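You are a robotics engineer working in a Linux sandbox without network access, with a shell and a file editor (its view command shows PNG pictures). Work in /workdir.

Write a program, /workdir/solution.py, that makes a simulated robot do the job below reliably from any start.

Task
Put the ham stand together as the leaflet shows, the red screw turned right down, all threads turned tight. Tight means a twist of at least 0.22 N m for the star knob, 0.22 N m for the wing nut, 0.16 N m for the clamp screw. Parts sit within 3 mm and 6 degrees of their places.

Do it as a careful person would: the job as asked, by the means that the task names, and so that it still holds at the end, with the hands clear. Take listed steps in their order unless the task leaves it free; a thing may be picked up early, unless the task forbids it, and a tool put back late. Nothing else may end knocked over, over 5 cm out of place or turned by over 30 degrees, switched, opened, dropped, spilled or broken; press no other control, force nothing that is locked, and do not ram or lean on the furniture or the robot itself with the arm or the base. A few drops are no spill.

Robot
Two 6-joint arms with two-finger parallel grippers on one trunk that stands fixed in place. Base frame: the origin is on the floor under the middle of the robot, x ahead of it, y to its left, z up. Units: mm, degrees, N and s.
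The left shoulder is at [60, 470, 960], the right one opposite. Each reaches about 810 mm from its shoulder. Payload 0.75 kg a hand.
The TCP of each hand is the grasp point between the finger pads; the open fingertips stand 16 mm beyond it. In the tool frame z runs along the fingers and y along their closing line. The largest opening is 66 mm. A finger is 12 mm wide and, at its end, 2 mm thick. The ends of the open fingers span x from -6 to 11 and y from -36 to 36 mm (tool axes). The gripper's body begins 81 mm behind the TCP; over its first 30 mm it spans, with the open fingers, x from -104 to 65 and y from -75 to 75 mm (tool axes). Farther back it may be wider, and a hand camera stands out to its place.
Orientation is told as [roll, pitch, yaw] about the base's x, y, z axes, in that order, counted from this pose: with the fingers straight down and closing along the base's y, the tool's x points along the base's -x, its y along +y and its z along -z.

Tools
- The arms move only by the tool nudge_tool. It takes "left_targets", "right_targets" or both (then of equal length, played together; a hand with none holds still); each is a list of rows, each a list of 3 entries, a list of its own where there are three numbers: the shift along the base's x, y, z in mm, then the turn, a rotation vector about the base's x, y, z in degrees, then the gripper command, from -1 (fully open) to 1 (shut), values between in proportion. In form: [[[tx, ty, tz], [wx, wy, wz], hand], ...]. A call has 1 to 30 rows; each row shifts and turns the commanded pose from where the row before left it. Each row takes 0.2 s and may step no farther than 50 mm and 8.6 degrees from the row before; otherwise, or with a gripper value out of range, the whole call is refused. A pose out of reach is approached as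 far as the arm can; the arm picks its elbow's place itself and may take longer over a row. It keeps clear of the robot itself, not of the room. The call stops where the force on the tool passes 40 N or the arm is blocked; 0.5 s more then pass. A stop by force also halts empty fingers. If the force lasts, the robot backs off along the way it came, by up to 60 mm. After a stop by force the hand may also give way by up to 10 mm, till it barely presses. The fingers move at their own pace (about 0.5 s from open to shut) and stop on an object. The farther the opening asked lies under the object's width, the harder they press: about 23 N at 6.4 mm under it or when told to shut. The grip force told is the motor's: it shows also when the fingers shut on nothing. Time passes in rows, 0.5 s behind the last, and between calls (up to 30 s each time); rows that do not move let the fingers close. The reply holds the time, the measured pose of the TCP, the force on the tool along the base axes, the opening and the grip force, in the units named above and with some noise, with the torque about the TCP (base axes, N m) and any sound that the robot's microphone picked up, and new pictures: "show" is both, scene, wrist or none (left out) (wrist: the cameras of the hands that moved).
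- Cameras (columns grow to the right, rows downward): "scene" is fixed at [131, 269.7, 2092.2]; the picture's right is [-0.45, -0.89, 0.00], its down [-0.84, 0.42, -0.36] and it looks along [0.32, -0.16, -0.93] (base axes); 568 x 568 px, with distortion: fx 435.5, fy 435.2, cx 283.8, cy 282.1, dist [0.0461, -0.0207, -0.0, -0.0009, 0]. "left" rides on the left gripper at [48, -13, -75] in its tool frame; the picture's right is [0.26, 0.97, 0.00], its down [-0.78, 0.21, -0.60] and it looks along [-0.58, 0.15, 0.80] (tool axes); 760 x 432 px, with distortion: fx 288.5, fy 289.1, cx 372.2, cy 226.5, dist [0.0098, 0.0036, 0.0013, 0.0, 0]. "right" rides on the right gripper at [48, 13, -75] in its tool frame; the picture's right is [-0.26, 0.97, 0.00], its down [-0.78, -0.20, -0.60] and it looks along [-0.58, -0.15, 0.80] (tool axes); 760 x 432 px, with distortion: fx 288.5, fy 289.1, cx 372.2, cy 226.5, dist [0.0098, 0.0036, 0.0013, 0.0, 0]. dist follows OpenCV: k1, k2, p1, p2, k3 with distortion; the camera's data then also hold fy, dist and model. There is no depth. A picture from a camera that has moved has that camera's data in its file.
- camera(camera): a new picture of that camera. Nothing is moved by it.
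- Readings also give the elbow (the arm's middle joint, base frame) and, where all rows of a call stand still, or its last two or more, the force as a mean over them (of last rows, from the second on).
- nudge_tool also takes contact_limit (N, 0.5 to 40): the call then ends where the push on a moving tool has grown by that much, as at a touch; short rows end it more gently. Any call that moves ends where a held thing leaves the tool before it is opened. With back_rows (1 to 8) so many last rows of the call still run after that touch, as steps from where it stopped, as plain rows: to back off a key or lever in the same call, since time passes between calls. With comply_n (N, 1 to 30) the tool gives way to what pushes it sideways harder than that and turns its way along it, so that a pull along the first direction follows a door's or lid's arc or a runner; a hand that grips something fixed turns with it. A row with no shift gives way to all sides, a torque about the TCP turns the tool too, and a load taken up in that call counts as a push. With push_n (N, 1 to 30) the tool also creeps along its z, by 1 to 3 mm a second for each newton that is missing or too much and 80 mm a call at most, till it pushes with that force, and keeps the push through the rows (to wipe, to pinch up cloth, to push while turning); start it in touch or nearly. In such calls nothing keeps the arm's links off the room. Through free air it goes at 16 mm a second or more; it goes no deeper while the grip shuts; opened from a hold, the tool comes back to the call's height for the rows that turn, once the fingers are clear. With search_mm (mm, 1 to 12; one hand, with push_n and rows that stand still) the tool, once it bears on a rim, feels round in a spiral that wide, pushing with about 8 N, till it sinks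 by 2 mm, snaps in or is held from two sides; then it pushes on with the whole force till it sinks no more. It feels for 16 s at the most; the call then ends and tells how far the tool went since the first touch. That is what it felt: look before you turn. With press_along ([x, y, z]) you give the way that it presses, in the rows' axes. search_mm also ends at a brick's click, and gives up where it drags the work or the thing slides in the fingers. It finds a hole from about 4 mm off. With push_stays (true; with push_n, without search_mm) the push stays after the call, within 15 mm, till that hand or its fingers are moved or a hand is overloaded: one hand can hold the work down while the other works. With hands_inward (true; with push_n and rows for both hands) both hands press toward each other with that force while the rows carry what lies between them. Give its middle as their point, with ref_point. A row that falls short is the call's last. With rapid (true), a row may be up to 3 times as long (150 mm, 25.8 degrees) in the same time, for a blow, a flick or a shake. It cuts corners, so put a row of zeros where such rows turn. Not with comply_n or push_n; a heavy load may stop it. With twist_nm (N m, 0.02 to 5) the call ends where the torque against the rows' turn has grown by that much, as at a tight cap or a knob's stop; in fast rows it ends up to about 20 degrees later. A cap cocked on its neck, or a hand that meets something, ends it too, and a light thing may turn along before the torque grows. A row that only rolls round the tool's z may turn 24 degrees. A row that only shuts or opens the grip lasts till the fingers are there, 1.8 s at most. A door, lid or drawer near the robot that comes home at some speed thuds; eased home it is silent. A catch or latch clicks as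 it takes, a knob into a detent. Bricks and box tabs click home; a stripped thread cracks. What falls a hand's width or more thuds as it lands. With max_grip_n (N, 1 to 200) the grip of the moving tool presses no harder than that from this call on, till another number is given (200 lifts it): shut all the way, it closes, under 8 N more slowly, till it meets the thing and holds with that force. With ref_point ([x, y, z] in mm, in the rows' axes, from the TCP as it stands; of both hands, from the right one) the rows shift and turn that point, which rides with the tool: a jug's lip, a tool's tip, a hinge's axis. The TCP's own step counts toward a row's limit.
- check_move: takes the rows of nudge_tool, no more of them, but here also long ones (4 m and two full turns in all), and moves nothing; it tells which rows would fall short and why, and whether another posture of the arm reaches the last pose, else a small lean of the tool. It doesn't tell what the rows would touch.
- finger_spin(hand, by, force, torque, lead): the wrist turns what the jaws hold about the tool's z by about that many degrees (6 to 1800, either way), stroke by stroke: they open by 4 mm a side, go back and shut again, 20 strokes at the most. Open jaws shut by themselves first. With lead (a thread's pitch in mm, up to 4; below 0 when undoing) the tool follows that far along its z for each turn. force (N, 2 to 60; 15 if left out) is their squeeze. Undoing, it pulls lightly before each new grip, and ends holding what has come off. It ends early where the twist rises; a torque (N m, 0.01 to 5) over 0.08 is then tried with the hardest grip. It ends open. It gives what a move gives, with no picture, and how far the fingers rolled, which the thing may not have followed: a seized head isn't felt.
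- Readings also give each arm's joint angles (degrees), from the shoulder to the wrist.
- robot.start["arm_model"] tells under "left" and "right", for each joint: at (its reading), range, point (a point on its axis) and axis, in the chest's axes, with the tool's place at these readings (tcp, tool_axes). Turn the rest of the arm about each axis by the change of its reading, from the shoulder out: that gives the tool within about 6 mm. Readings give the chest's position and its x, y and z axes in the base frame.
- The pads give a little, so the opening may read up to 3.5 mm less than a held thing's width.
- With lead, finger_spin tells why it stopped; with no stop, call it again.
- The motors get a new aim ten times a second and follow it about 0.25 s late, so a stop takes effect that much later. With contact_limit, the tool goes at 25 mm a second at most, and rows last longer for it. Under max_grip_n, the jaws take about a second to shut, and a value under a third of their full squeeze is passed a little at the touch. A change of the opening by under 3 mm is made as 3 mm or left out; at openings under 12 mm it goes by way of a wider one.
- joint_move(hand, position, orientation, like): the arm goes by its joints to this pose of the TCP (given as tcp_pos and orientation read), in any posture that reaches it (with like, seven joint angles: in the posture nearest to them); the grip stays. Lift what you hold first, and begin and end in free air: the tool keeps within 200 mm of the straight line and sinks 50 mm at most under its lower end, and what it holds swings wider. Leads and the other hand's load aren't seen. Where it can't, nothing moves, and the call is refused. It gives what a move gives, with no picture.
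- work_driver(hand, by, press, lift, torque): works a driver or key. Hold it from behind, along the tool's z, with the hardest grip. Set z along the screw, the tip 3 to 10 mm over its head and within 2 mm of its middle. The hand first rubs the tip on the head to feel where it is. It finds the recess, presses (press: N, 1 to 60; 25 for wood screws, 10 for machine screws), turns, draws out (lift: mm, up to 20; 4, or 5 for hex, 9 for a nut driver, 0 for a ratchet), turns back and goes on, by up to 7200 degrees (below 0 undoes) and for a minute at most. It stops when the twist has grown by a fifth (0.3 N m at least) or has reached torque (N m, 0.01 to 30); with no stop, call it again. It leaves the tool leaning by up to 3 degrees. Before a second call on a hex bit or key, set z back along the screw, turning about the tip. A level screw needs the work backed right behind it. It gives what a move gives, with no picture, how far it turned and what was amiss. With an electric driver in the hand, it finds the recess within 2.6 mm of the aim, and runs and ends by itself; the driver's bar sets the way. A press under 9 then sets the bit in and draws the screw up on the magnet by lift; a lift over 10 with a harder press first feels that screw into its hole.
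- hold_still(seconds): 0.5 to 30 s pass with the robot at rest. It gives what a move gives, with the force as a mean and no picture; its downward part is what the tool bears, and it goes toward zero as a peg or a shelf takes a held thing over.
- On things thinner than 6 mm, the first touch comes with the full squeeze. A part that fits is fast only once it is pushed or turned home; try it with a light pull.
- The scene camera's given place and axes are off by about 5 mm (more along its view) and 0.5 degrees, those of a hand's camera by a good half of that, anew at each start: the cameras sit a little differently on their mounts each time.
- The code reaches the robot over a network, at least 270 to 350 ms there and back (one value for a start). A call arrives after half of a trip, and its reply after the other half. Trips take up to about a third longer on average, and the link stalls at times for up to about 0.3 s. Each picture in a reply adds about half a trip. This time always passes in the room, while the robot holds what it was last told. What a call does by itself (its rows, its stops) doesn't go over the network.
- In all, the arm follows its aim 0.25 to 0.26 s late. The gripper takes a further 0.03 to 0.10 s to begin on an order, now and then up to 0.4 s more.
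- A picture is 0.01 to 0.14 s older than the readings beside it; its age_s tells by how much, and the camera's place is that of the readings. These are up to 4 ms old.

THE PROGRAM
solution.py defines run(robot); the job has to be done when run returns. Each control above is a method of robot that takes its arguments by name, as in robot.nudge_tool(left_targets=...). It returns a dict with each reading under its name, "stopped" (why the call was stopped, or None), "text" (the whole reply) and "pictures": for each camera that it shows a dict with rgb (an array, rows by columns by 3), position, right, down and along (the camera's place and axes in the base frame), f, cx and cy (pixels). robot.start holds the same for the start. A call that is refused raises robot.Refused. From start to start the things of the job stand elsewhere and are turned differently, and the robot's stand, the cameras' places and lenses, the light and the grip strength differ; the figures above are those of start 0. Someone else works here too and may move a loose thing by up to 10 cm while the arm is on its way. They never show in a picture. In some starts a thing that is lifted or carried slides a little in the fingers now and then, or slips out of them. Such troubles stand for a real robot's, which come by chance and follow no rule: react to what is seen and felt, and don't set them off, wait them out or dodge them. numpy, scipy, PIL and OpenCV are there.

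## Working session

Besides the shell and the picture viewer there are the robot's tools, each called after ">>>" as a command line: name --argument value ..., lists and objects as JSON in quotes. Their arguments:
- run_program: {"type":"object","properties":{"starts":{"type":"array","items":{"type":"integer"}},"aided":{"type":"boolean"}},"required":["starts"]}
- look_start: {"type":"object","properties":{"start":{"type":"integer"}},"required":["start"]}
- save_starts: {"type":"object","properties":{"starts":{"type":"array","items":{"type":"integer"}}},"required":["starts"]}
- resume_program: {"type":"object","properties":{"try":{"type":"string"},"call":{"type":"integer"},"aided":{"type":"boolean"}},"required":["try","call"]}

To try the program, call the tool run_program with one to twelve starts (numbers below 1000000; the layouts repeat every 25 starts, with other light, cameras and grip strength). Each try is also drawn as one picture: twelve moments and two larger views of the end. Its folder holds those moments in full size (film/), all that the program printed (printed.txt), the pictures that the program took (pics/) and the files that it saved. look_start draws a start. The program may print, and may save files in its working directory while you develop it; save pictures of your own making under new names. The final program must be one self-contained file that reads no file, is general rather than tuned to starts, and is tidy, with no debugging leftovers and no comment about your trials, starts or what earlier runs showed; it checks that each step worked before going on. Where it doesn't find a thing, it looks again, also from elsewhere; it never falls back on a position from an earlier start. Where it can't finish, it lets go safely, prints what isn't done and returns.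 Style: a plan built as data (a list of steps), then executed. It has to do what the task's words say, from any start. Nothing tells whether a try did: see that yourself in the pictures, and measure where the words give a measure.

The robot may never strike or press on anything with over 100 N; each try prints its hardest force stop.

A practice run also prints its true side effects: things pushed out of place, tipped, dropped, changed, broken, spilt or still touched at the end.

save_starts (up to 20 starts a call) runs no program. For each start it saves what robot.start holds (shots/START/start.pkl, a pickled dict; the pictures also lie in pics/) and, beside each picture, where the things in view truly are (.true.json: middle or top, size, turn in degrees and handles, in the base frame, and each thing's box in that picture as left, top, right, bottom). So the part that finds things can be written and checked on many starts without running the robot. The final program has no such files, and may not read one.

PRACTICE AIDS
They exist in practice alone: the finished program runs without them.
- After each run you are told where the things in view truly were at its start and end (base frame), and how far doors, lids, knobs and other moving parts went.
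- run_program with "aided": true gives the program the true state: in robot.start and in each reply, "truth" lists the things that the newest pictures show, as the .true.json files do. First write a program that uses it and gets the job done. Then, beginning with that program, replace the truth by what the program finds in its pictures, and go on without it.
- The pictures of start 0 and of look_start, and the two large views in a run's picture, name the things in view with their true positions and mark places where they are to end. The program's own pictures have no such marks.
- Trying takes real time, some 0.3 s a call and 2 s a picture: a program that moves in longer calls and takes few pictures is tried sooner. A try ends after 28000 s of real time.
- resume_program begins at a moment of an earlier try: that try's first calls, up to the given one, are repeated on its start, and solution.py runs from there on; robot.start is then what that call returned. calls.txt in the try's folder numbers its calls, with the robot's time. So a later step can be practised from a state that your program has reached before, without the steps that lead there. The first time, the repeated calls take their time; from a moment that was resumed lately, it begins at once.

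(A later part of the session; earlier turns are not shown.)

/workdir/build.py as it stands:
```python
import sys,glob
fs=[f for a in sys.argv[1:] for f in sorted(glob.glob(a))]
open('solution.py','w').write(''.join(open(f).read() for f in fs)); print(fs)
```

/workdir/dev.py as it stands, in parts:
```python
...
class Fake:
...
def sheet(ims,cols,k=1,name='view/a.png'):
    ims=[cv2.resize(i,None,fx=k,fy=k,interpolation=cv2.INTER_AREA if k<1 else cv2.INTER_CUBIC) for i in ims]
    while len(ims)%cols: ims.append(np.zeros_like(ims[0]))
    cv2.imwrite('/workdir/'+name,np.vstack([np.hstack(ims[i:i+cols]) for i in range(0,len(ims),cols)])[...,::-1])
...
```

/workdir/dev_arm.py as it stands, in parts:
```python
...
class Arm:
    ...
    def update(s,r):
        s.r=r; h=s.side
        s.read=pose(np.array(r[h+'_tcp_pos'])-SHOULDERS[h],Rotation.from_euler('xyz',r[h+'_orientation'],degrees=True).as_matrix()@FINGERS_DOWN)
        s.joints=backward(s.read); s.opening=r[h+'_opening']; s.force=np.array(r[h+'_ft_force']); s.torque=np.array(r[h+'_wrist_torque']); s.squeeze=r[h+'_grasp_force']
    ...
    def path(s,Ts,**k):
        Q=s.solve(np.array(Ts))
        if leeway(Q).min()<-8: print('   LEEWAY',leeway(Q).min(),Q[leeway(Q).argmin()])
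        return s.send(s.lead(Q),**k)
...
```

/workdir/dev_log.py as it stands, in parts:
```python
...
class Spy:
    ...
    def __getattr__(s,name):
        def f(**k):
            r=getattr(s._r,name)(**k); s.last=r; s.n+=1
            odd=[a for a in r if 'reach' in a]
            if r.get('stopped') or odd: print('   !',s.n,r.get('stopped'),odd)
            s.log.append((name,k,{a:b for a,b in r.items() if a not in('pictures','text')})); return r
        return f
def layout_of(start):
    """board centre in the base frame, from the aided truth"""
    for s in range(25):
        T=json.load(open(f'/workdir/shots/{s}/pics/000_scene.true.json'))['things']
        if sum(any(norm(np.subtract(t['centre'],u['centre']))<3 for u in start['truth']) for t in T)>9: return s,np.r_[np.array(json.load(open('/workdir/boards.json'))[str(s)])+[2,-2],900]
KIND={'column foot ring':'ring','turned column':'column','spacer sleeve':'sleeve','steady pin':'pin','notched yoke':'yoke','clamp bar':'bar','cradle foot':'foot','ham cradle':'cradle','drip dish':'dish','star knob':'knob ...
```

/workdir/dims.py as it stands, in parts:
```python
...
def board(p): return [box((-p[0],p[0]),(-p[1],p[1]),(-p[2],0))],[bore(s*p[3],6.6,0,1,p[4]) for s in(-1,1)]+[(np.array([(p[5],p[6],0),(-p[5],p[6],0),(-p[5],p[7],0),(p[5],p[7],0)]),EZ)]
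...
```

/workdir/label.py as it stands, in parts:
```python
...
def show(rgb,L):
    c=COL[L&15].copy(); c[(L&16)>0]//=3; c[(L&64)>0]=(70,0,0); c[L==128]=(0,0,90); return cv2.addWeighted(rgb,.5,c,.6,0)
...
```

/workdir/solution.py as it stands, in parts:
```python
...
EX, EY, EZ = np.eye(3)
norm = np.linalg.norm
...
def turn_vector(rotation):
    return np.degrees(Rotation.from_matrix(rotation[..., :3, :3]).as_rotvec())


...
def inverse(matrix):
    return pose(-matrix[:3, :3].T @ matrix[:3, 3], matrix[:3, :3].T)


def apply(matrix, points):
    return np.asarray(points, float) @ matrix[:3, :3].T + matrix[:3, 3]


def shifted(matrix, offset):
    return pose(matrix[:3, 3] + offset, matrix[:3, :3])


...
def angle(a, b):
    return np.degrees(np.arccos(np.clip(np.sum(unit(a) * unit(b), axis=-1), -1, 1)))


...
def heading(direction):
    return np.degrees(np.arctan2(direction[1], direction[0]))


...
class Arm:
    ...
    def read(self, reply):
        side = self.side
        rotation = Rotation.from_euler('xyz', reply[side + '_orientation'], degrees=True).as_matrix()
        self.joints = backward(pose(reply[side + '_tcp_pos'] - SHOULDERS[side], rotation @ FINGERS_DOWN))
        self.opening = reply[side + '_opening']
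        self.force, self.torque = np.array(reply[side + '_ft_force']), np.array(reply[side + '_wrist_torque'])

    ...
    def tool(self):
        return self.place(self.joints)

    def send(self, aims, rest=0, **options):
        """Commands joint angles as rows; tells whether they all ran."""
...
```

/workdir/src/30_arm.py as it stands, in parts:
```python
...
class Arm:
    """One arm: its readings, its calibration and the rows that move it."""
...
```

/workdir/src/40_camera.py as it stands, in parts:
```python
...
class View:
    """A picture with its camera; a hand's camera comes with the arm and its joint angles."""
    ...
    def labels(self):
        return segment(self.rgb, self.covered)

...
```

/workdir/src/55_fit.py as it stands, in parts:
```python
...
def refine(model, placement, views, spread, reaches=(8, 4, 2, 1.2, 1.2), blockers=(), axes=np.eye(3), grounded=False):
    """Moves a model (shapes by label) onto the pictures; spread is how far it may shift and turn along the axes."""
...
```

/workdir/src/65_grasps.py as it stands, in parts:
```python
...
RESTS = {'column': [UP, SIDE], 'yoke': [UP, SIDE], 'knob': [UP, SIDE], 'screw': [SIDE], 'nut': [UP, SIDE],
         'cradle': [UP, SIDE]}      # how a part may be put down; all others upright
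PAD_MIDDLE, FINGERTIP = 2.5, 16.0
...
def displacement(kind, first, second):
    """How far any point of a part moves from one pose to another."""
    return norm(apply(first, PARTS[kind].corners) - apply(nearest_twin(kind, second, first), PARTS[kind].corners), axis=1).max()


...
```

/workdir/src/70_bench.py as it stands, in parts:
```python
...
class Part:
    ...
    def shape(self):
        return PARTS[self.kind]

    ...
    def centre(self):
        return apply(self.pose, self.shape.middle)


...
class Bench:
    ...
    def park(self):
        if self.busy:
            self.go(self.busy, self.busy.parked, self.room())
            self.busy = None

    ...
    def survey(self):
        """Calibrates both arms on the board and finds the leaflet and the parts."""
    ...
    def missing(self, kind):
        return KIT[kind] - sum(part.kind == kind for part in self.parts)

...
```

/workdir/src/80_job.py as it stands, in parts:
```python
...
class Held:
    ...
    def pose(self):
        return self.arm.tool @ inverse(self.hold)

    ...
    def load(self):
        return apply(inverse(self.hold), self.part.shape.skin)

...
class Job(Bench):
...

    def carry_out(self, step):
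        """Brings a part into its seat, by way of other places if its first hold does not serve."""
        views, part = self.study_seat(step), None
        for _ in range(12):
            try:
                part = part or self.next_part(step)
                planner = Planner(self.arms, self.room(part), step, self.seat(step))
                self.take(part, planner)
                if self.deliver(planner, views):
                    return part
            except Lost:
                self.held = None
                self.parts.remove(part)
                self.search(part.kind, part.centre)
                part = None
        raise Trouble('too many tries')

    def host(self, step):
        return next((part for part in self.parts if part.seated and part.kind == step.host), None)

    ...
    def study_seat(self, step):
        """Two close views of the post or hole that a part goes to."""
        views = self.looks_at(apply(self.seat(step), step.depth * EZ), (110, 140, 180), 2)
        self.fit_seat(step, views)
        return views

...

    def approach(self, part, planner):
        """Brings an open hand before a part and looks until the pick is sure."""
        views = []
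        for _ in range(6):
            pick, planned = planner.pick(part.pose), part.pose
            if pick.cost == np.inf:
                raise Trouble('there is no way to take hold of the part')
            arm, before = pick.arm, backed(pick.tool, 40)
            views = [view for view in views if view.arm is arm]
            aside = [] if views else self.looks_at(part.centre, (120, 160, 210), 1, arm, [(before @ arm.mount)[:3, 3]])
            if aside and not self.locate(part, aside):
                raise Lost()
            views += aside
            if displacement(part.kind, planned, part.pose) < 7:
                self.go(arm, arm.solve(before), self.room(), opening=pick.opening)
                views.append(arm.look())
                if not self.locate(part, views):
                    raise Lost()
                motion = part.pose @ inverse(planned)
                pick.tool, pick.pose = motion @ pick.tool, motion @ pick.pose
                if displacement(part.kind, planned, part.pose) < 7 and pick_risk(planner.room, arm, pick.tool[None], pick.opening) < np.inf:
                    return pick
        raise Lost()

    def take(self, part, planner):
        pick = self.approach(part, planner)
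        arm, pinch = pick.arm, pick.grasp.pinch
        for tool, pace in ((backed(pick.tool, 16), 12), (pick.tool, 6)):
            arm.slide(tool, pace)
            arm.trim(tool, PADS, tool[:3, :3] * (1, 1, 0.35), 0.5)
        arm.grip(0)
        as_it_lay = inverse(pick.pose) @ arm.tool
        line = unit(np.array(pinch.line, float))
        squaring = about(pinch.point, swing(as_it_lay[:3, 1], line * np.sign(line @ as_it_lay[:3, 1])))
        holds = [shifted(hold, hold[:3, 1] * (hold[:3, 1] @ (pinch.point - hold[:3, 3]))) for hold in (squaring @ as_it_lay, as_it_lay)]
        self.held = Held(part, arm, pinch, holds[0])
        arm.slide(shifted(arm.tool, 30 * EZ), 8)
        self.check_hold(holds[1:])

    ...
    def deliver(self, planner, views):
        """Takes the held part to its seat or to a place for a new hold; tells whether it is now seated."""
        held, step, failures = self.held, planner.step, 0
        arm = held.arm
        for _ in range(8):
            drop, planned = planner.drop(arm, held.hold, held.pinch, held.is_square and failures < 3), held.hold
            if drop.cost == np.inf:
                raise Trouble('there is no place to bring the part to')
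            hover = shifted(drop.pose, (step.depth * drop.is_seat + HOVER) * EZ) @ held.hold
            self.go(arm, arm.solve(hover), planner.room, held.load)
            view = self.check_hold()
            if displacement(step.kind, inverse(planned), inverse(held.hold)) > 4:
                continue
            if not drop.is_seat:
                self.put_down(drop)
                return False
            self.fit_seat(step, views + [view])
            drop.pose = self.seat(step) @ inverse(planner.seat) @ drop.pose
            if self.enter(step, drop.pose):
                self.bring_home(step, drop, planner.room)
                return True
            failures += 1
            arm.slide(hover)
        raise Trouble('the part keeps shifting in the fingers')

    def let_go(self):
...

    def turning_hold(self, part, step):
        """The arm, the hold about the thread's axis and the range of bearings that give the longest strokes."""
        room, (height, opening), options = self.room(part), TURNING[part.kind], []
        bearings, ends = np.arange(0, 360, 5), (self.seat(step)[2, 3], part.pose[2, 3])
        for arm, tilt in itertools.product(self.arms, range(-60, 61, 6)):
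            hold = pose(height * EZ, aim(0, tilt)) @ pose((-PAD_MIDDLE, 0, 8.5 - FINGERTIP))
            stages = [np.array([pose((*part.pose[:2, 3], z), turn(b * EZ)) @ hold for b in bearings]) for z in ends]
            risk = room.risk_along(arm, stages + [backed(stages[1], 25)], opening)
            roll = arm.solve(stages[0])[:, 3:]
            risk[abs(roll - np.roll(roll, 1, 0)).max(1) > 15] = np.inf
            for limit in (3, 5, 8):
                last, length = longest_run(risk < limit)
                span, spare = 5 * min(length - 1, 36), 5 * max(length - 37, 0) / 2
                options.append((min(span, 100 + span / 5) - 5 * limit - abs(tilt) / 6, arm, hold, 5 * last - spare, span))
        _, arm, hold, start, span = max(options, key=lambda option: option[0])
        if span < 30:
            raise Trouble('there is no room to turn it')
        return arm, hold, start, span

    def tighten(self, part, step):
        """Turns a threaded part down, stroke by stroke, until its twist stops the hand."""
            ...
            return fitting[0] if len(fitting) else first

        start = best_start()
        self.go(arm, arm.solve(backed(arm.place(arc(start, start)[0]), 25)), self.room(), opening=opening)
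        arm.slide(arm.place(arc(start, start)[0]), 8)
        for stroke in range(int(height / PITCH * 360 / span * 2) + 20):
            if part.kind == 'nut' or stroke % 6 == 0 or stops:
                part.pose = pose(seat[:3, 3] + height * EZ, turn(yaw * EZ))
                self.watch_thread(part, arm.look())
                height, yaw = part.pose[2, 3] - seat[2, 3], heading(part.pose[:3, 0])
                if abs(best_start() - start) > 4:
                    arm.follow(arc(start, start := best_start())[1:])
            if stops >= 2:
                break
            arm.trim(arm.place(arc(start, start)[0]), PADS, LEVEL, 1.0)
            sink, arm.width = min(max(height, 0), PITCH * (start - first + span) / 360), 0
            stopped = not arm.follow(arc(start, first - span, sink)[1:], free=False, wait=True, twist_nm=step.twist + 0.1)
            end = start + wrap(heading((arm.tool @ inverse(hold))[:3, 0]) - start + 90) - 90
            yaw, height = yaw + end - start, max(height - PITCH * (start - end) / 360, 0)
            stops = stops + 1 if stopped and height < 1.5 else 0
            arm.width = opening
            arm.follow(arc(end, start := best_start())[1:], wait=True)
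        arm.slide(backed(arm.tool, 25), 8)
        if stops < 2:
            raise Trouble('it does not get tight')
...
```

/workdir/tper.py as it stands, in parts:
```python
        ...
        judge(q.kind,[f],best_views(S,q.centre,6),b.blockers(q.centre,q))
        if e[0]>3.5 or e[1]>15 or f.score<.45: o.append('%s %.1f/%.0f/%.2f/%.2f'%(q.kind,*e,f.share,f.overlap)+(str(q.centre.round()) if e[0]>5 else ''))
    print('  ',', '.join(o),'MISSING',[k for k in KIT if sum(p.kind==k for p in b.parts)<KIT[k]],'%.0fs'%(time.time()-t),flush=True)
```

```bash
cd /workdir && cat > dev_run.py <<'E'

import glob,traceback,sys,copy,resource
cv2.setNumThreads(1)
START=int(os.getcwd().split('start')[-1].split('_')[0]); SPY=JOB=None; SHOTS=[]; TRUTH={}; CUR=[None]
WB=np.r_[np.array(json.load(open('/workdir/boards.json'))[str(START%25)])+[2,-5],900]
def log(*a): print('[%d %.0f]'%(SPY.n,SPY.clock),*[('%.2f'%x if isinstance(x,float) else x) for x in a],flush=True)
def pv(T): return '(%.1f %.1f %.1f|%.0f %.0f %.0f)'%(*T[:3,3],*turn_vector(T))
def terr(p):
    C=[t for t in SPY.truth if KIND.get(t['name'])==p.kind]
    if not C: return ''
    t=min(C,key=lambda t:norm(t['centre']-WB-p.centre)); return 'truth%+.1f%+.1f%+.1f tilt %d/%.0f'%(*(t['centre']-WB-p.centre),t['tilt'],angle(p.pose[:3,2],EZ))
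class Spy:
    def __init__(s,robot): s._r=robot; s.start=robot.start; s.Refused=robot.Refused; s.log=[]; s.n=0; s.clock=robot.start.get('clock',0); s.truth=[]
    def __getattr__(s,name):
        def f(**k):
            r=getattr(s._r,name)(**k); s.n+=1; s.clock=r.get('clock',s.clock)
            if name=='camera': s.truth=r.get('truth',[])
            odd={a:r[a] for a in r if 'reach' in a or 'sound' in a or 'hear' in a}
            if r.get('stopped') and 'twist_nm' not in k or odd: log('   !',r.get('stopped'),odd,sys._getframe(3).f_code.co_name,sys._getframe(4).f_code.co_name)
            s.log.append((s.n,name,k,{a:b for a,b in r.items() if a not in('pictures','truth')})); return r
        return f
def spy(cls,name):
    def deco(g):
        f=getattr(cls,name); setattr(cls,name,lambda s,*a,**k:g(f,s,*a,**k))
    return deco
@spy(Arm,'look')
def _(f,a):
    v=f(a); fr=sys._getframe(2); tag='<'.join(x.name for x in traceback.extract_stack()[::-1] if x.name not in('_','<lambda>'))[:70]; v.no=len(SHOTS)
    cv2.imwrite('v%03d.jpg'%v.no,v.rgb[...,::-1],[cv2.IMWRITE_JPEG_QUALITY,96]); h=JOB.held
    SHOTS.append(dict(no=v.no,n=SPY.n,tag=tag,step=CUR[0],side=a.side,joints=v.joints,opening=v.opening,pose=v.pose,mount=a.mount,pic=dict(f=v.focus[0],fy=v.focus[1],cx=v.centre[0],cy=v.centre[1],dist=v.dist),truth=SPY.truth,
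        parts=[(p.kind,p.pose,p.seated,id(p)) for p in JOB.parts],held=h and (id(h.part),h.hold,h.pinch),board=JOB.board,scenery=JOB.scenery,fits=[]))
    return v
@spy(Bench,'spot')
def _(f,s,kinds,views):
    for v in views: SHOTS[v.no].update(pose=v.pose,mount=v.arm.mount)
    n=len(s.parts); f(s,kinds,views); SPY.truth=[t for v in views for t in SHOTS[v.no]['truth']]
    bad=[(p.kind,p.centre.round(),terr(p)) for p in s.parts[n:] if min([norm(t['centre']-WB-p.centre) for t in SPY.truth if KIND.get(t['name'])==p.kind]+[99])>4 or len(kinds)==1]
    log('spot',len(views),'views; odd',bad if SPY.truth else [(p.kind,p.centre.round()) for p in s.parts[n:] if len(kinds)==1],'missing',[k for k in KIT if s.missing(k)])
LASTFIT=[None]
_judge=judge
def judge(*a,**k): r=_judge(*a,**k); LASTFIT[0]=r[0]; return r
@spy(Bench,'locate')
def _(f,s,p,views):
    old=p.pose; r=f(s,p,views); SHOTS[views[-1].no]['fits'].append((p.kind,p.pose,r)); log('  locate v%d'%views[-1].no,r,'moved %.1f'%displacement(p.kind,old,p.pose),'%.2f/%.2f'%(LASTFIT[0].share,LASTFIT[0].overlap),terr(p)); return r
@spy(Job,'approach')
def _(f,s,p,*a):
    k=f(s,p,*a); log('  pick',k.arm.side,'at',p.centre.round(),'cost %.1f'%k.cost,'pinch',[i for i,x in enumerate(PINCHES[p.kind]) if x is k.grasp.pinch][0],'tilt %.0f'%angle(k.tool[:3,2],-EZ),'hold',pv(k.grasp.hold)); return k
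@spy(Job,'check_hold')
def _(f,s,*a):
    h=s.held; old=h.hold; n=len(SHOTS)
    try: return f(s,*a)
    finally:
        SHOTS[n]['fits'].append((h.part.kind,h.part.pose,'held')); d=inverse(h.hold)@old; fit=refine({h.part.kind:h.part.shape},h.part.pose,[LASTVIEW[0]],[.01]*6,(.8,))
        log('  hold v%d'%n,'open %.1f/%.1f'%(h.arm.opening,h.pinch.width),'shift(tool)',(apply(inverse(h.hold),h.part.shape.middle)-apply(inverse(old),h.part.shape.middle)).round(1),turn_vector(d).round(0),'share %.2f'%fit.share,terr(h.part))
LASTVIEW=[None]
@spy(Arm,'look')
def _(f,a): LASTVIEW[0]=f(a); return LASTVIEW[0]
@spy(Job,'fit_seat')
def _(f,s,*a): f(s,*a); log('  board',s.board[:3,3].round(1),'yaw %.2f'%turn_vector(s.board)[2],*([pv(s.host(a[0]).pose)] if s.host(a[0]) else []))
@spy(Job,'put_down')
def _(f,s,d): log('  put down',pv(d.pose),'fall',d.fall); f(s,d)
@spy(Job,'enter')
def _(f,s,step,seat,*a):
    n=SPY.n; r=f(s,step,seat,*a); log('  enter',r,'calls',SPY.n-n,'tilt %.0f'%angle(s.held.arm.tool[:3,2],-EZ),'off',pv(inverse(shifted(seat,step.depth*EZ))@s.held.pose),'F',s.held.arm.force); return r
@spy(Job,'let_go')
def _(f,s,*a): log('  let go at',pv(s.held.pose),'F',s.held.arm.force); return f(s,*a)
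@spy(Job,'turning_hold')
def _(f,s,*a): r=f(s,*a); log('  turning',r[0].side,'tilt %.0f'%angle(r[1][:3,2],-EZ),r[2:]); return r
@spy(Job,'watch_thread')
def _(f,s,p,v): old=p.pose; f(s,p,v); SHOTS[v.no]['fits'].append((p.kind,p.pose,'thread')); log('  thread v%d'%v.no,'z %.1f->%.1f'%(old[2,3],p.pose[2,3]),'yaw %.0f->%.0f'%(heading(old[:3,0]),heading(p.pose[:3,0])),terr(p))
def save():
    pickle.dump(dict(shots=SHOTS,log=SPY.log,WB=WB),open('rec.pkl','wb'))
def checkpoint(left):
    JOB.arms[0].send([],wait=True); st=dict(JOB.__dict__); st['arms']=[{k:v for k,v in a.__dict__.items() if k!='robot'} for a in JOB.arms]; st['busy']=JOB.busy and JOB.busy.side; st['parts']=[dict(p.__dict__) for p in JOB.parts]; st.pop('held',0); st.pop('robot',0)
    pickle.dump((st,left,SPY.n),open('ck_%.1f.pkl'%SPY.clock,'wb')); save(); log('CHECKPOINT next',left[:1],'cpu %.0f mem %d'%(time.process_time(),resource.getrusage(0).ru_maxrss/1000))
def run(robot):
    global SPY,JOB
    SPY=Spy(robot); JOB=job=Job(SPY); left=list(STEPS(START))
    try:
        if SPY.clock>0:
            ck=min(glob.glob('/workdir/runs/*_start%d*/ck_*.pkl'%START),key=lambda f:(round(abs(float(f.split('ck_')[1][:-4])-SPY.clock),1),-os.path.getmtime(f))); st,old,SPY.n=pickle.load(open(ck,'rb')); log('resume',ck)
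            for a,d in zip(job.arms,st.pop('arms')): a.__dict__.update(d)
            job.__dict__.update(st); job.busy=next((a for a in job.arms if a.side==st['busy']),None); job.parts=[Part(**d) for d in st['parts']]; left=[k for k in left if old and k>=old[0]]
        else: job.survey(); checkpoint(left)
        while left:
            CUR[0]=k=left.pop(0); step=PLAN[int(k)]; log('STEP',k,step.name)
            try: job.do(step)
            except Exception as e:
                log('FAILED',repr(e),'' if isinstance(e,Trouble) else traceback.format_exc(),[x.name for x in traceback.extract_tb(e.__traceback__) if x.name not in('_','<lambda>')])
                if job.held: job.let_go()
                if not GO_ON: break
            checkpoint(left)
        job.park()
    finally: save()
E
cat > cfg.py <<'E'
GO_ON=True
def STEPS(s): return range(7) if s%2==0 else range(7,18)
E
python - <<'E'
s=open('/workdir/src/80_job.py').read()
s=s.replace('''    def carry_out(self, step):''','''    def do(self, step):
        part = self.carry_out(step)
        if step.twist:
            self.tighten(part, step)

    def carry_out(self, step):''')
open('/workdir/src/80_job.py','w').write(s)
E
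cat > mk.sh <<'E'
cd /workdir && python build.py 'src/*.py' dev_log.py dev_run.py cfg.py >/dev/null && python -c "import ast;ast.parse(open('solution.py').read())" && echo built
E
sed -i '1i import os; os.environ.setdefault("OPENBLAS_NUM_THREADS","1")' /dev/null; sh mk.sh; cat train2.log
```

```text
built
params 205871sed: couldn't edit /dev/null: not a regular file
```

>>> run_program --starts '[0,1,2,3]' --aided true

```text
start 0: the program crashed; ended at 236 s after 107 calls; force stops 0; side effects: none; picture: runs/013_start0/film.png
truly, at the start (base frame, mm): column foot ring middle [497.0, 578.0, 905.0], turned 91.0 degrees; turned column middle [617.0, 285.0, 948.0], turned 126.0 degrees; spacer sleeve middle [484.0, 469.0, 923.0], turned -99.0 degrees; steady pin middle [593.0, -270.0, 946.0], turned -90.0 degrees; column foot ring middle [434.0, 319.0, 913.0], turned -81.0 degrees; turned column middle [674.0, 504.0, 940.0], turned -53.0 degrees; spacer sleeve middle [675.0, 368.0, 915.0], turned 122.0 degrees; steady pin middle [593.0, -325.0, 946.0], turned -90.0 degrees; notched yoke middle [526.0, 305.0, 922.0], turned -90.0 degrees; clamp bar middle [526.0, 470.0, 921.0], turned -90.0 degrees; cradle foot middle [521.0, -310.0, 929.0], turned -90.0 degrees; ham cradle middle [453.0, -494.0, 936.0], turned 56.0 degrees; drip dish middle [707.0, -523.0, 909.0], turned 92.0 degrees; star knob middle [609.0, 547.0, 921.0], turned 161.0 degrees; wing nut middle [408.0, -355.0, 908.0], turned 51.0 degrees; star knob middle [436.0, 429.0, 921.0], turned -96.0 degrees
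truly, at the end (base frame, mm): column foot ring middle [497.0, 578.0, 905.0], turned 91.0 degrees; turned column middle [617.0, 285.0, 948.0], turned 126.0 degrees; spacer sleeve middle [484.0, 469.0, 923.0], turned -99.0 degrees; steady pin middle [593.0, -270.0, 946.0], turned -90.0 degrees; column foot ring middle [434.0, 319.0, 913.0], turned -81.0 degrees; turned column middle [674.0, 504.0, 940.0], turned -53.0 degrees; spacer sleeve middle [675.0, 368.0, 915.0], turned 122.0 degrees; steady pin middle [593.0, -325.0, 946.0], turned -90.0 degrees; notched yoke middle [526.0, 305.0, 922.0], turned -90.0 degrees; clamp bar middle [526.0, 470.0, 921.0], turned -90.0 degrees; cradle foot middle [524.0, -144.0, 947.0], turned -180.0 degrees; ham cradle middle [453.0, -494.0, 936.0], turned 56.0 degrees; drip dish middle [707.0, -523.0, 909.0], turned 92.0 degrees; star knob middle [609.0, 547.0, 921.0], turned 161.0 degrees; star knob middle [436.0, 429.0, 921.0], turned -96.0 degrees; wing nut middle [647.0, -401.0, 908.0], turned -8.0 degrees
[71 175] spot 24 views; odd [('screw', array([  11., -409.,   21.]), ''), ('nut', array([ 125., -401.,    9.]), 'truth-239.9+45.9-0.6 tilt 89/99')] missing []
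[72 177] CHECKPOINT next [0] cpu 24 mem 311
[72 177] STEP 0 cradle foot on the studs
[76 184]   board [-0.2 -0.1 -0.4] yaw 0.03
[78 188]   locate v35 True moved 1.6 0.91/0.87 truth+0.3-0.7+0.2 tilt 0/0
[81 199]   locate v36 True moved 0.6 0.88/0.93 truth+0.5-0.1+0.1 tilt 0/0
[81 199]   pick right at [  -3. -310.   29.] cost 0.1 pinch 0 tilt 15 hold (0.9 0.0 26.4|0 165 0)
[91 212]   hold v37 open 23.8/24.0 shift(tool) [-0.1  0.4  0.6] [-0.  0.  0.] share 0.75 truth+1.0-0.3+1.0 tilt 1/1
[93 216]   hold v38 open 23.8/24.0 shift(tool) [-0.2 -0.3  0.8] [-0. -0. -0.] share 0.47 truth-0.7+0.2+1.2 tilt 1/1
[93 216]   board [ 0.2  0.3 -0.5] yaw -0.18
[101 228]   enter True calls 8 tilt 15 off (2.0 0.5 -4.5|-0 -1 0) F [4.4 3.8 0.3]
[102 230]   let go at (2.4 -144.1 31.6|-0 -1 0) F [-1.2  0.2  8.1]
[106 234]   locate v39 True moved 1.4 0.90/0.92 truth+0.5-0.1-0.1 tilt 0/0
Traceback (most recent call last):
  File "solution.py", line 2902, in run
    checkpoint(left)
    ~~~~~~~~~~^^^^^^
  File "solution.py", line 2885, in checkpoint
    pickle.dump((st,left,SPY.n),open('ck_%.1f.pkl'%SPY.clock,'wb')); save(); log('CHECKPOINT next',left[:1],'cpu %.0f mem %d'%(time.process_time(),resource.getrusage(0).ru_maxrss/1000))
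                                                                     ~~~~^^
  File "solution.py", line 2882, in save
    pickle.dump(dict(shots=SHOTS,log=SPY.log,WB=WB),open('rec.pkl','wb'))
    ~~~~~~~~~~~^^^^^^^^^^^^^^^^^^^^^^^^^^^^^^^^^^^^^^^^^^^^^^^^^^^^^^^^^^
_pickle.PicklingError: Can't pickle <class '<run_path>.Pinch'>: import of module '<run_path>' failed

During handling of the above exception, another exception occurred:

Traceback (most recent call last):
  File "solution.py", line 2904, in run
    finally: save()
             ~~~~^^
  File "solution.py", line 2882, in save
    pickle.dump(dict(shots=SHOTS,log=SPY.log,WB=WB),open('rec.pkl','wb'))
    ~~~~~~~~~~~^^^^^^^^^^^^^^^^^^^^^^^^^^^^^^^^^^^^^^^^^^^^^^^^^^^^^^^^^^
_pickle.PicklingError: Can't pickle <class '<run_path>.Pinch'>: import of module '<run_path>' failed

start 1: the program crashed; ended at 473 s after 220 calls; force stops 0; side effects: ham rose1 on the floor; picture: runs/013_start1/film.png
truly, at the start (base frame, mm): column foot ring middle [356.0, 562.0, 909.0], turned 151.0 degrees; turned column middle [621.0, 258.0, 940.0], turned 11.0 degrees; spacer sleeve middle [413.0, 572.0, 915.0], turned 160.0 degrees; steady pin middle [543.0, -270.0, 946.0], turned -90.0 degrees; column foot ring middle [555.0, 530.0, 913.0], turned 69.0 degrees; turned column middle [561.0, 402.0, 948.0], turned -87.0 degrees; spacer sleeve middle [373.0, 334.0, 923.0], turned 34.0 degrees; steady pin middle [543.0, -325.0, 946.0], turned -90.0 degrees; notched yoke middle [476.0, 305.0, 922.0], turned -90.0 degrees; clamp bar middle [541.0, 501.0, 914.0], turned -25.0 degrees; cradle foot middle [434.0, -372.0, 926.0], turned 11.0 degrees; ham cradle middle [570.0, -532.0, 936.0], turned -35.0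 degrees; drip dish middle [445.0, -561.0, 915.0], turned 169.0 degrees; star knob middle [543.0, 295.0, 921.0], turned -11.0 degrees; wing nut middle [375.0, -241.0, 916.0], turned -87.0 degrees; star knob middle [404.0, 244.0, 921.0], turned -144.0 degrees
truly, at the end (base frame, mm): turned column middle [621.0, 258.0, 940.0], turned 11.0 degrees; spacer sleeve middle [413.0, 572.0, 915.0], turned 160.0 degrees; steady pin middle [543.0, -270.0, 946.0], turned -90.0 degrees; column foot ring middle [530.0, 177.0, 938.0], turned 84.0 degrees; spacer sleeve middle [373.0, 334.0, 923.0], turned 34.0 degrees; steady pin middle [543.0, -325.0, 946.0], turned -90.0 degrees; notched yoke middle [476.0, 305.0, 922.0], turned -90.0 degrees; clamp bar middle [541.0, 501.0, 914.0], turned -25.0 degrees; cradle foot middle [434.0, -372.0, 926.0], turned 11.0 degrees; ham cradle middle [570.0, -532.0, 936.0], turned -35.0 degrees; drip dish middle [445.0, -562.0, 915.0], turned 169.0 degrees; star knob middle [543.0, 295.0, 921.0], turned -11.0 degrees; wing nut middle [375.0, -238.0, 916.0], turned -87.0 degrees; star knob middle [404.0, 244.0, 921.0], turned -144.0 degrees; wing nut middle [593.0, -436.0, 908.0], turned 14.0 degrees; clamp screw middle [477.0, -237.0, 921.0], turned 78.0 degrees
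dd [] missing ['ring']
[177 396] spot 12 views; odd [('ring', array([ 86., 536.,  23.]), 'truth-4.2-5.6-9.8 tilt 0/133')] missing []
[179 402]   locate v78 True moved 18.2 0.65/0.90 truth-0.9-3.2-5.2 tilt 0/162
[182 413]   locate v79 True moved 11.0 0.73/0.90 truth-0.0-0.7-0.6 tilt 0/180
[185 424]   locate v80 True moved 0.4 0.72/0.85 truth-0.1-0.8-0.2 tilt 0/180
[185 424]   pick left at [ 82. 531.  13.] cost 9.5 pinch 1 tilt 45 hold (-7.1 0.0 18.3|0 135 0)
[202 444]   hold v81 open 36.3/38.0 shift(tool) [-11.2   0.    0.8] [ 2.  3. -3.] share 0.30 truth+2.4+8.2-6.2 tilt 1/5
[204 448]   hold v82 open 36.3/38.0 shift(tool) [-3.3 -2.8 14.9] [-0. 14. -0.] share 0.25 truth+4.0+21.4+2.2 tilt 4/14
[206 451]   hold v83 open 36.3/38.0 shift(tool) [1.1 0.1 1.7] [ 0.  6. -1.] share 0.69 truth+4.1+21.7-1.8 tilt 17/6
[206 451]   board [-0.4  0.8  0.1] yaw 0.01
[214 461]   enter True calls 8 tilt 67 off (-0.1 1.3 -4.3|0 -1 0) F [ 2.5 -0.9  1.7]
[215 466]   let go at (50.7 156.2 61.1|-0 -1 -90) F [ 0.9 -0.1  1.1]
[219 471]   locate v84 False moved 0.0 0.14/0.20 truth+9.4+21.1+0.2 tilt 0/0
Traceback (most recent call last):
  File "solution.py", line 2902, in run
    checkpoint(left)
    ~~~~~~~~~~^^^^^^
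  File "solution.py", line 2885, in checkpoint
    pickle.dump((st,left,SPY.n),open('ck_%.1f.pkl'%SPY.clock,'wb')); save(); log('CHECKPOINT next',left[:1],'cpu %.0f mem %d'%(time.process_time(),resource.getrusage(0).ru_maxrss/1000))
                                                                     ~~~~^^
  File "solution.py", line 2882, in save
    pickle.dump(dict(shots=SHOTS,log=SPY.log,WB=WB),open('rec.pkl','wb'))
    ~~~~~~~~~~~^^^^^^^^^^^^^^^^^^^^^^^^^^^^^^^^^^^^^^^^^^^^^^^^^^^^^^^^^^
_pickle.PicklingError: Can't pickle <class '<run_path>.Pinch'>: import of module '<run_path>' failed

During handling of the above exception, another exception occurred:

Traceback (most recent call last):
  File "solution.py", line 2904, in run
    finally: save()
             ~~~~^^
  File "solution.py", line 2882, in save
    pickle.dump(dict(shots=SHOTS,log=SPY.log,WB=WB),open('rec.pkl','wb'))
    ~~~~~~~~~~~^^^^^^^^^^^^^^^^^^^^^^^^^^^^^^^^^^^^^^^^^^^^^^^^^^^^^^^^^^
_pickle.PicklingError: Can't pickle <class '<run_path>.Pinch'>: import of module '<run_path>' failed

start 2: the program crashed; ended at 249 s after 117 calls; force stops 0; side effects: none; picture: runs/013_start2/film.png
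truly, at the start (base frame, mm): column foot ring middle [552.0, 543.0, 905.0], turned 64.0 degrees; turned column middle [555.0, 370.0, 940.0], turned 35.0 degrees; spacer sleeve middle [581.0, 477.0, 915.0], turned 100.0 degrees; steady pin middle [493.0, -170.0, 946.0], turned -90.0 degrees; column foot ring middle [359.0, 499.0, 913.0], turned 69.0 degrees; turned column middle [315.0, 588.0, 948.0], turned 48.0 degrees; spacer sleeve middle [471.0, 508.0, 923.0], turned 127.0 degrees; steady pin middle [493.0, -225.0, 946.0], turned -90.0 degrees; notched yoke middle [426.0, 405.0, 922.0], turned -90.0 degrees; clamp bar middle [435.0, 657.0, 911.0], turned 0.0 degrees; cradle foot middle [421.0, -210.0, 929.0], turned -90.0 degrees; ham cradle middle [646.0, -334.0, 928.0], turned -86.0 degrees; drip dish middle [358.0, -440.0, 917.0], turned 160.0 degrees; star knob middle [486.0, 342.0, 921.0], turned 139.0 degrees; wing nut middle [300.0, -93.0, 907.0], turned -97.0 degrees; star knob middle [550.0, 610.0, 913.0], turned -129.0 degrees
truly, at the end (base frame, mm): column foot ring middle [552.0, 543.0, 905.0], turned 64.0 degrees; turned column middle [555.0, 370.0, 940.0], turned 35.0 degrees; spacer sleeve middle [581.0, 477.0, 915.0], turned 100.0 degrees; steady pin middle [493.0, -170.0, 946.0], turned -90.0 degrees; column foot ring middle [359.0, 499.0, 913.0], turned 69.0 degrees; turned column middle [315.0, 588.0, 948.0], turned 48.0 degrees; spacer sleeve middle [471.0, 508.0, 923.0], turned 127.0 degrees; steady pin middle [493.0, -225.0, 946.0], turned -90.0 degrees; notched yoke middle [426.0, 405.0, 922.0], turned -90.0 degrees; clamp bar middle [435.0, 657.0, 911.0], turned 0.0 degrees; cradle foot middle [423.0, -46.0, 947.0], turned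 180.0 degrees; ham cradle middle [646.0, -334.0, 928.0], turned -86.0 degrees; drip dish middle [358.0, -440.0, 917.0], turned 160.0 degrees; star knob middle [486.0, 342.0, 921.0], turned 139.0 degrees; star knob middle [550.0, 610.0, 913.0], turned -129.0 degrees; wing nut middle [441.0, -304.0, 916.0], turned -112.0 degrees
3.,   21.]), ''), ('nut', array([  19., -404.,   15.]), 'truth-141.8+211.2-8.2 tilt 121/84')] missing []
[78 186] CHECKPOINT next [0] cpu 25 mem 312
[78 186] STEP 0 cradle foot on the studs
[82 192]   board [-0.1 -0.1  0.1] yaw 0.16
[84 197]   locate v38 True moved 1.4 0.99/0.91 truth-0.2-0.5-0.1 tilt 0/0
[87 207]   locate v39 True moved 1.5 0.86/0.93 truth+0.0+0.2+0.3 tilt 0/0
[87 207]   pick right at [  -2. -310.   29.] cost 0.1 pinch 0 tilt 45 hold (-2.5 0.0 26.0|0 135 0)
[99 222]   hold v40 open 23.6/24.0 shift(tool) [0.9 0.1 0.9] [-0. -3.  0.] share 0.26 truth+0.6+1.1+2.1 tilt 1/3
[101 228]   hold v41 open 23.6/24.0 shift(tool) [-1.2 -0.3  0.5] [-0.  3. -1.] share 0.49 truth+0.5-0.4+0.5 tilt 3/3
[103 230]   hold v42 open 23.6/24.0 shift(tool) [-0.3 -0.   0.1] [0. 0. 0.] share 0.49 truth-0.7-0.1+1.1 tilt 0/1
[103 230]   board [ 0.3  0.4 -0. ] yaw 0.05
[111 241]   enter True calls 8 tilt 45 off (-0.5 -0.9 -7.1|0 1 0) F [-0.3  1.1  1.5]
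[112 243]   let go at (-0.4 -145.9 32.8|0 0 0) F [0.6 1.5 2. ]
[116 247]   locate v43 True moved 12.0 0.51/0.64 truth-8.8-0.4+4.3 tilt 0/4
Traceback (most recent call last):
  File "solution.py", line 2902, in run
    checkpoint(left)
    ~~~~~~~~~~^^^^^^
  File "solution.py", line 2885, in checkpoint
    pickle.dump((st,left,SPY.n),open('ck_%.1f.pkl'%SPY.clock,'wb')); save(); log('CHECKPOINT next',left[:1],'cpu %.0f mem %d'%(time.process_time(),resource.getrusage(0).ru_maxrss/1000))
                                                                     ~~~~^^
  File "solution.py", line 2882, in save
    pickle.dump(dict(shots=SHOTS,log=SPY.log,WB=WB),open('rec.pkl','wb'))
    ~~~~~~~~~~~^^^^^^^^^^^^^^^^^^^^^^^^^^^^^^^^^^^^^^^^^^^^^^^^^^^^^^^^^^
_pickle.PicklingError: Can't pickle <class '<run_path>.Pinch'>: import of module '<run_path>' failed

During handling of the above exception, another exception occurred:

Traceback (most recent call last):
  File "solution.py", line 2904, in run
    finally: save()
             ~~~~^^
  File "solution.py", line 2882, in save
    pickle.dump(dict(shots=SHOTS,log=SPY.log,WB=WB),open('rec.pkl','wb'))
    ~~~~~~~~~~~^^^^^^^^^^^^^^^^^^^^^^^^^^^^^^^^^^^^^^^^^^^^^^^^^^^^^^^^^^
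_pickle.PicklingError: Can't pickle <class '<run_path>.Pinch'>: import of module '<run_path>' failed

start 3: the program crashed; ended at 267 s after 120 calls; force stops 0; side effects: none; picture: runs/013_start3/film.png
truly, at the start (base frame, mm): column foot ring middle [360.0, 420.0, 912.0], turned -126.0 degrees; turned column middle [417.0, 394.0, 948.0], turned 93.0 degrees; spacer sleeve middle [350.0, 517.0, 915.0], turned -76.0 degrees; steady pin middle [543.0, -220.0, 946.0], turned -90.0 degrees; column foot ring middle [618.0, 316.0, 905.0], turned -95.0 degrees; turned column middle [638.0, 436.0, 925.0], turned -49.0 degrees; spacer sleeve middle [523.0, 349.0, 923.0], turned 102.0 degrees; steady pin middle [543.0, -275.0, 946.0], turned -90.0 degrees; notched yoke middle [476.0, 355.0, 922.0], turned -90.0 degrees; clamp bar middle [469.0, 612.0, 912.0], turned 163.0 degrees; cradle foot middle [471.0, -260.0, 929.0], turned -90.0 degrees; ham cradle middle [729.0, -359.0, 928.0], turned -121.0 degrees; drip dish middle [474.0, -474.0, 917.0], turned 92.0 degrees; star knob middle [557.0, 506.0, 921.0], turned 122.0 degrees; wing nut middle [356.0, -98.0, 908.0], turned 35.0 degrees; star knob middle [405.0, 343.0, 921.0], turned -52.0 degrees
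truly, at the end (base frame, mm): column foot ring middle [521.0, 205.0, 938.0], turned 115.0 degrees; turned column middle [417.0, 394.0, 948.0], turned 93.0 degrees; steady pin middle [543.0, -220.0, 946.0], turned -90.0 degrees; turned column middle [638.0, 436.0, 925.0], turned -49.0 degrees; spacer sleeve middle [523.0, 349.0, 923.0], turned 102.0 degrees; steady pin middle [543.0, -275.0, 946.0], turned -90.0 degrees; notched yoke middle [476.0, 355.0, 922.0], turned -90.0 degrees; clamp bar middle [469.0, 612.0, 912.0], turned 163.0 degrees; cradle foot middle [471.0, -260.0, 929.0], turned -90.0 degrees; ham cradle middle [729.0, -359.0, 928.0], turned -121.0 degrees; drip dish middle [474.0, -474.0, 917.0], turned 92.0 degrees; star knob middle [557.0, 506.0, 921.0], turned 122.0 degrees; wing nut middle [356.0, -98.0, 908.0], turned 35.0 degrees; star knob middle [405.0, 343.0, 921.0], turned -52.0 degrees; wing nut middle [381.0, -398.0, 916.0], turned 3.0 degrees; clamp screw middle [611.0, -471.0, 909.0], turned -148.0 degrees
[79 186] spot 24 views; odd [('screw', array([ 137., -522.,    9.]), '')] missing []
[80 188] CHECKPOINT next [7] cpu 24 mem 312
[80 188] STEP 7 far foot ring
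[84 197]   board [-0.5 -0.2  0. ] yaw 0.00
[86 206]   locate v38 True moved 2.4 0.98/0.94 truth+1.0-0.1+0.2 tilt 23/24
[89 216]   locate v39 True moved 0.7 0.87/0.92 truth+0.8+0.1-0.3 tilt 23/25
[89 216]   pick left at [-114.  370.   12.] cost 5.9 pinch 1 tilt 65 hold (10.6 0.0 14.8|-0 -135 -0)
[101 230]   hold v40 open 36.3/38.0 shift(tool) [-1.7  1.1  4. ] [-2. -1. -2.] share 0.77 truth-2.5-0.7+2.7 tilt 23/26
[104 243]   hold v41 open 34.3/38.0 shift(tool) [ 1.2 -0.1  4.3] [-2. -3. -2.] share 0.83 truth+1.3+2.8+6.3 tilt 4/4
[106 245]   hold v42 open 34.3/38.0 shift(tool) [ 0.7 -0.1 -0.7] [0. 1. 0.] share 0.87 truth+2.1+2.7+5.0 tilt 3/1
[106 245]   board [-0.7 -0.2  0.2] yaw -0.05
[114 256]   enter True calls 8 tilt 48 off (-0.3 -0.1 -4.6|-0 0 -0) F [ 6.7 -1.8  2.3]
[115 261]   let go at (46.9 152.1 70.0|-0 0 90) F [-1.2  0.4  2.5]
[119 265]   locate v43 False moved 0.0 0.11/0.15 truth+0.5+0.2-0.2 tilt 0/0
Traceback (most recent call last):
  File "solution.py", line 2902, in run
    checkpoint(left)
    ~~~~~~~~~~^^^^^^
  File "solution.py", line 2885, in checkpoint
    pickle.dump((st,left,SPY.n),open('ck_%.1f.pkl'%SPY.clock,'wb')); save(); log('CHECKPOINT next',left[:1],'cpu %.0f mem %d'%(time.process_time(),resource.getrusage(0).ru_maxrss/1000))
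                                                                     ~~~~^^
  File "solution.py", line 2882, in save
    pickle.dump(dict(shots=SHOTS,log=SPY.log,WB=WB),open('rec.pkl','wb'))
    ~~~~~~~~~~~^^^^^^^^^^^^^^^^^^^^^^^^^^^^^^^^^^^^^^^^^^^^^^^^^^^^^^^^^^
_pickle.PicklingError: Can't pickle <class '<run_path>.Pinch'>: import of module '<run_path>' failed

During handling of the above exception, another exception occurred:

Traceback (most recent call last):
  File "solution.py", line 2904, in run
    finally: save()
             ~~~~^^
  File "solution.py", line 2882, in save
    pickle.dump(dict(shots=SHOTS,log=SPY.log,WB=WB),open('rec.pkl','wb'))
    ~~~~~~~~~~~^^^^^^^^^^^^^^^^^^^^^^^^^^^^^^^^^^^^^^^^^^^^^^^^^^^^^^^^^^
_pickle.PicklingError: Can't pickle <class '<run_path>.Pinch'>: import of module '<run_path>' failed
```

```bash
cd /workdir && head -30 runs/013_start1/printed.txt | cut -c1-330; cat train2.log
```

```text
[86 210] spot 24 views; odd [('screw', array([   3., -238.,   22.]), '')] missing []
[87 212] CHECKPOINT next [7] cpu 25 mem 315
[87 212] STEP 7 far foot ring
[91 222]   board [-0.3  0.8  0. ] yaw 0.00
[93 229]   locate v41 True moved 7.1 0.93/0.93 truth+0.4-0.6-0.4 tilt 15/14
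[96 240]   locate v42 True moved 1.0 0.76/0.85 truth+0.4-0.7+0.0 tilt 15/15
[96 240]   pick left at [-117.  563.    9.] cost 3.8 pinch 0 tilt 42 hold (-6.0 0.0 13.3|0 128 0)
[108 255]   hold v43 open 51.5/38.0 shift(tool) [0. 0. 0.] [0. 0. 0.] share 0.00 truth+0.7-0.4+0.2 tilt 14/14
[109 257]    ! None {'heard': 'thud, thud'} travel go
[128 292] spot 4 views; odd [] missing ['ring']
[177 396] spot 12 views; odd [('ring', array([ 86., 536.,  23.]), 'truth-4.2-5.6-9.8 tilt 0/133')] missing []
[179 402]   locate v78 True moved 18.2 0.65/0.90 truth-0.9-3.2-5.2 tilt 0/162
[182 413]   locate v79 True moved 11.0 0.73/0.90 truth-0.0-0.7-0.6 tilt 0/180
[185 424]   locate v80 True moved 0.4 0.72/0.85 truth-0.1-0.8-0.2 tilt 0/180
[185 424]   pick left at [ 82. 531.  13.] cost 9.5 pinch 1 tilt 45 hold (-7.1 0.0 18.3|0 135 0)
[202 444]   hold v81 open 36.3/38.0 shift(tool) [-11.2   0.    0.8] [ 2.  3. -3.] share 0.30 truth+2.4+8.2-6.2 tilt 1/5
[204 448]   hold v82 open 36.3/38.0 shift(tool) [-3.3 -2.8 14.9] [-0. 14. -0.] share 0.25 truth+4.0+21.4+2.2 tilt 4/14
[206 451]   hold v83 open 36.3/38.0 shift(tool) [1.1 0.1 1.7] [ 0.  6. -1.] share 0.69 truth+4.1+21.7-1.8 tilt 17/6
[206 451]   board [-0.4  0.8  0.1] yaw 0.01
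[214 461]   enter True calls 8 tilt 67 off (-0.1 1.3 -4.3|0 -1 0) F [ 2.5 -0.9  1.7]
[215 466]   let go at (50.7 156.2 61.1|-0 -1 -90) F [ 0.9 -0.1  1.1]
[219 471]   locate v84 False moved 0.0 0.14/0.20 truth+9.4+21.1+0.2 tilt 0/0
Traceback (most recent call last):
  File "solution.py", line 2902, in run
    checkpoint(left)
    ~~~~~~~~~~^^^^^^
  File "solution.py", line 2885, in checkpoint
    pickle.dump((st,left,SPY.n),open('ck_%.1f.pkl'%SPY.clock,'wb')); save(); log('CHECKPOINT next',left[:1],'cpu %.0f mem %d'%(time.process_time(),resource.getrusage(0).ru_maxrss/1000))
                                                                     ~~~~^^
  File "solution.py", line 2882, in save
params 205871
2000 [0.5956 0.0323] [0.2229 0.0136] 495
```

View /workdir/runs/013_start1/film.png

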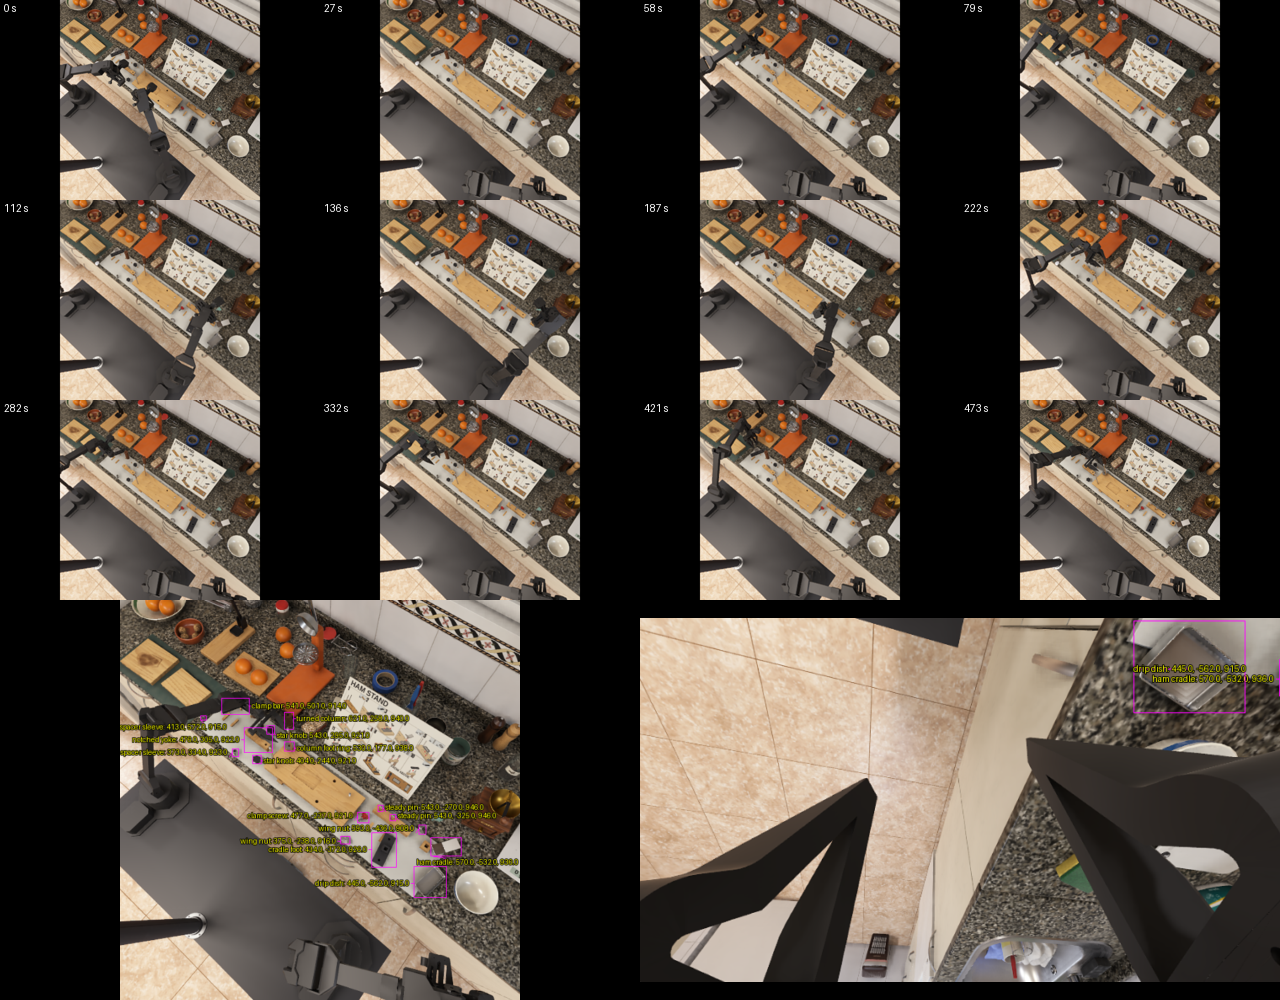

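```bash
cd /workdir && python - <<'E'
s=open('dev_run.py').read()
s=s.replace("held=h and (id(h.part),h.hold,h.pinch)","held=h and (id(h.part),h.hold,dict(h.pinch.__dict__))")
s=s.replace("def log(*a): print('[%d %.0f]'%(SPY.n,SPY.clock),*[('%.2f'%x if isinstance(x,float) else x) for x in a],flush=True)",
"LOG=open('log.txt','w')\ndef log(*a):\n    for f in [LOG]+[sys.stdout]*(a[0] in('FAILED','   !')): print('[%d %.0f]'%(SPY.n,SPY.clock),*[('%.2f'%x if isinstance(x,float) else x) for x in a],flush=True,file=f)")
open('dev_run.py','w').write(s)
E
cat > v1.py <<'E'
from label import *
ims=[]
for spec in sys.argv[1:]:
    r,n,op=spec.split(':'); rgb=cv2.imread('runs/%s/v%03d.jpg'%(r,int(n)))[...,::-1].copy()
    D=pickle.load(open('shots/%s/start.pkl'%r.split('start')[1],'rb')); side='left' if int(r[-1])%2 else 'right'; a=Arm(Fake(D),side); a.opening=float(op)
    v=View(dict(D['pictures'][side],rgb=rgb),a,a.joints); L=np.argmax([v.labels[l] for l in LABELS[:-1]],0).astype(np.uint8); L=cv2.resize(L,(760,432),interpolation=0); L[v.covered>0]=128
    ims+=[rgb[60:380,170:590],show(rgb,L)[60:380,170:590]]
sheet(ims,4)
E
rm -f view/*.png; python v1.py 013_start1:43:36.3 013_start1:81:36.3 013_start1:83:36.3 013_start3:41:34.3 013_start2:40:23.6 013_start0:38:23.8
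```

```text
(no output)
```

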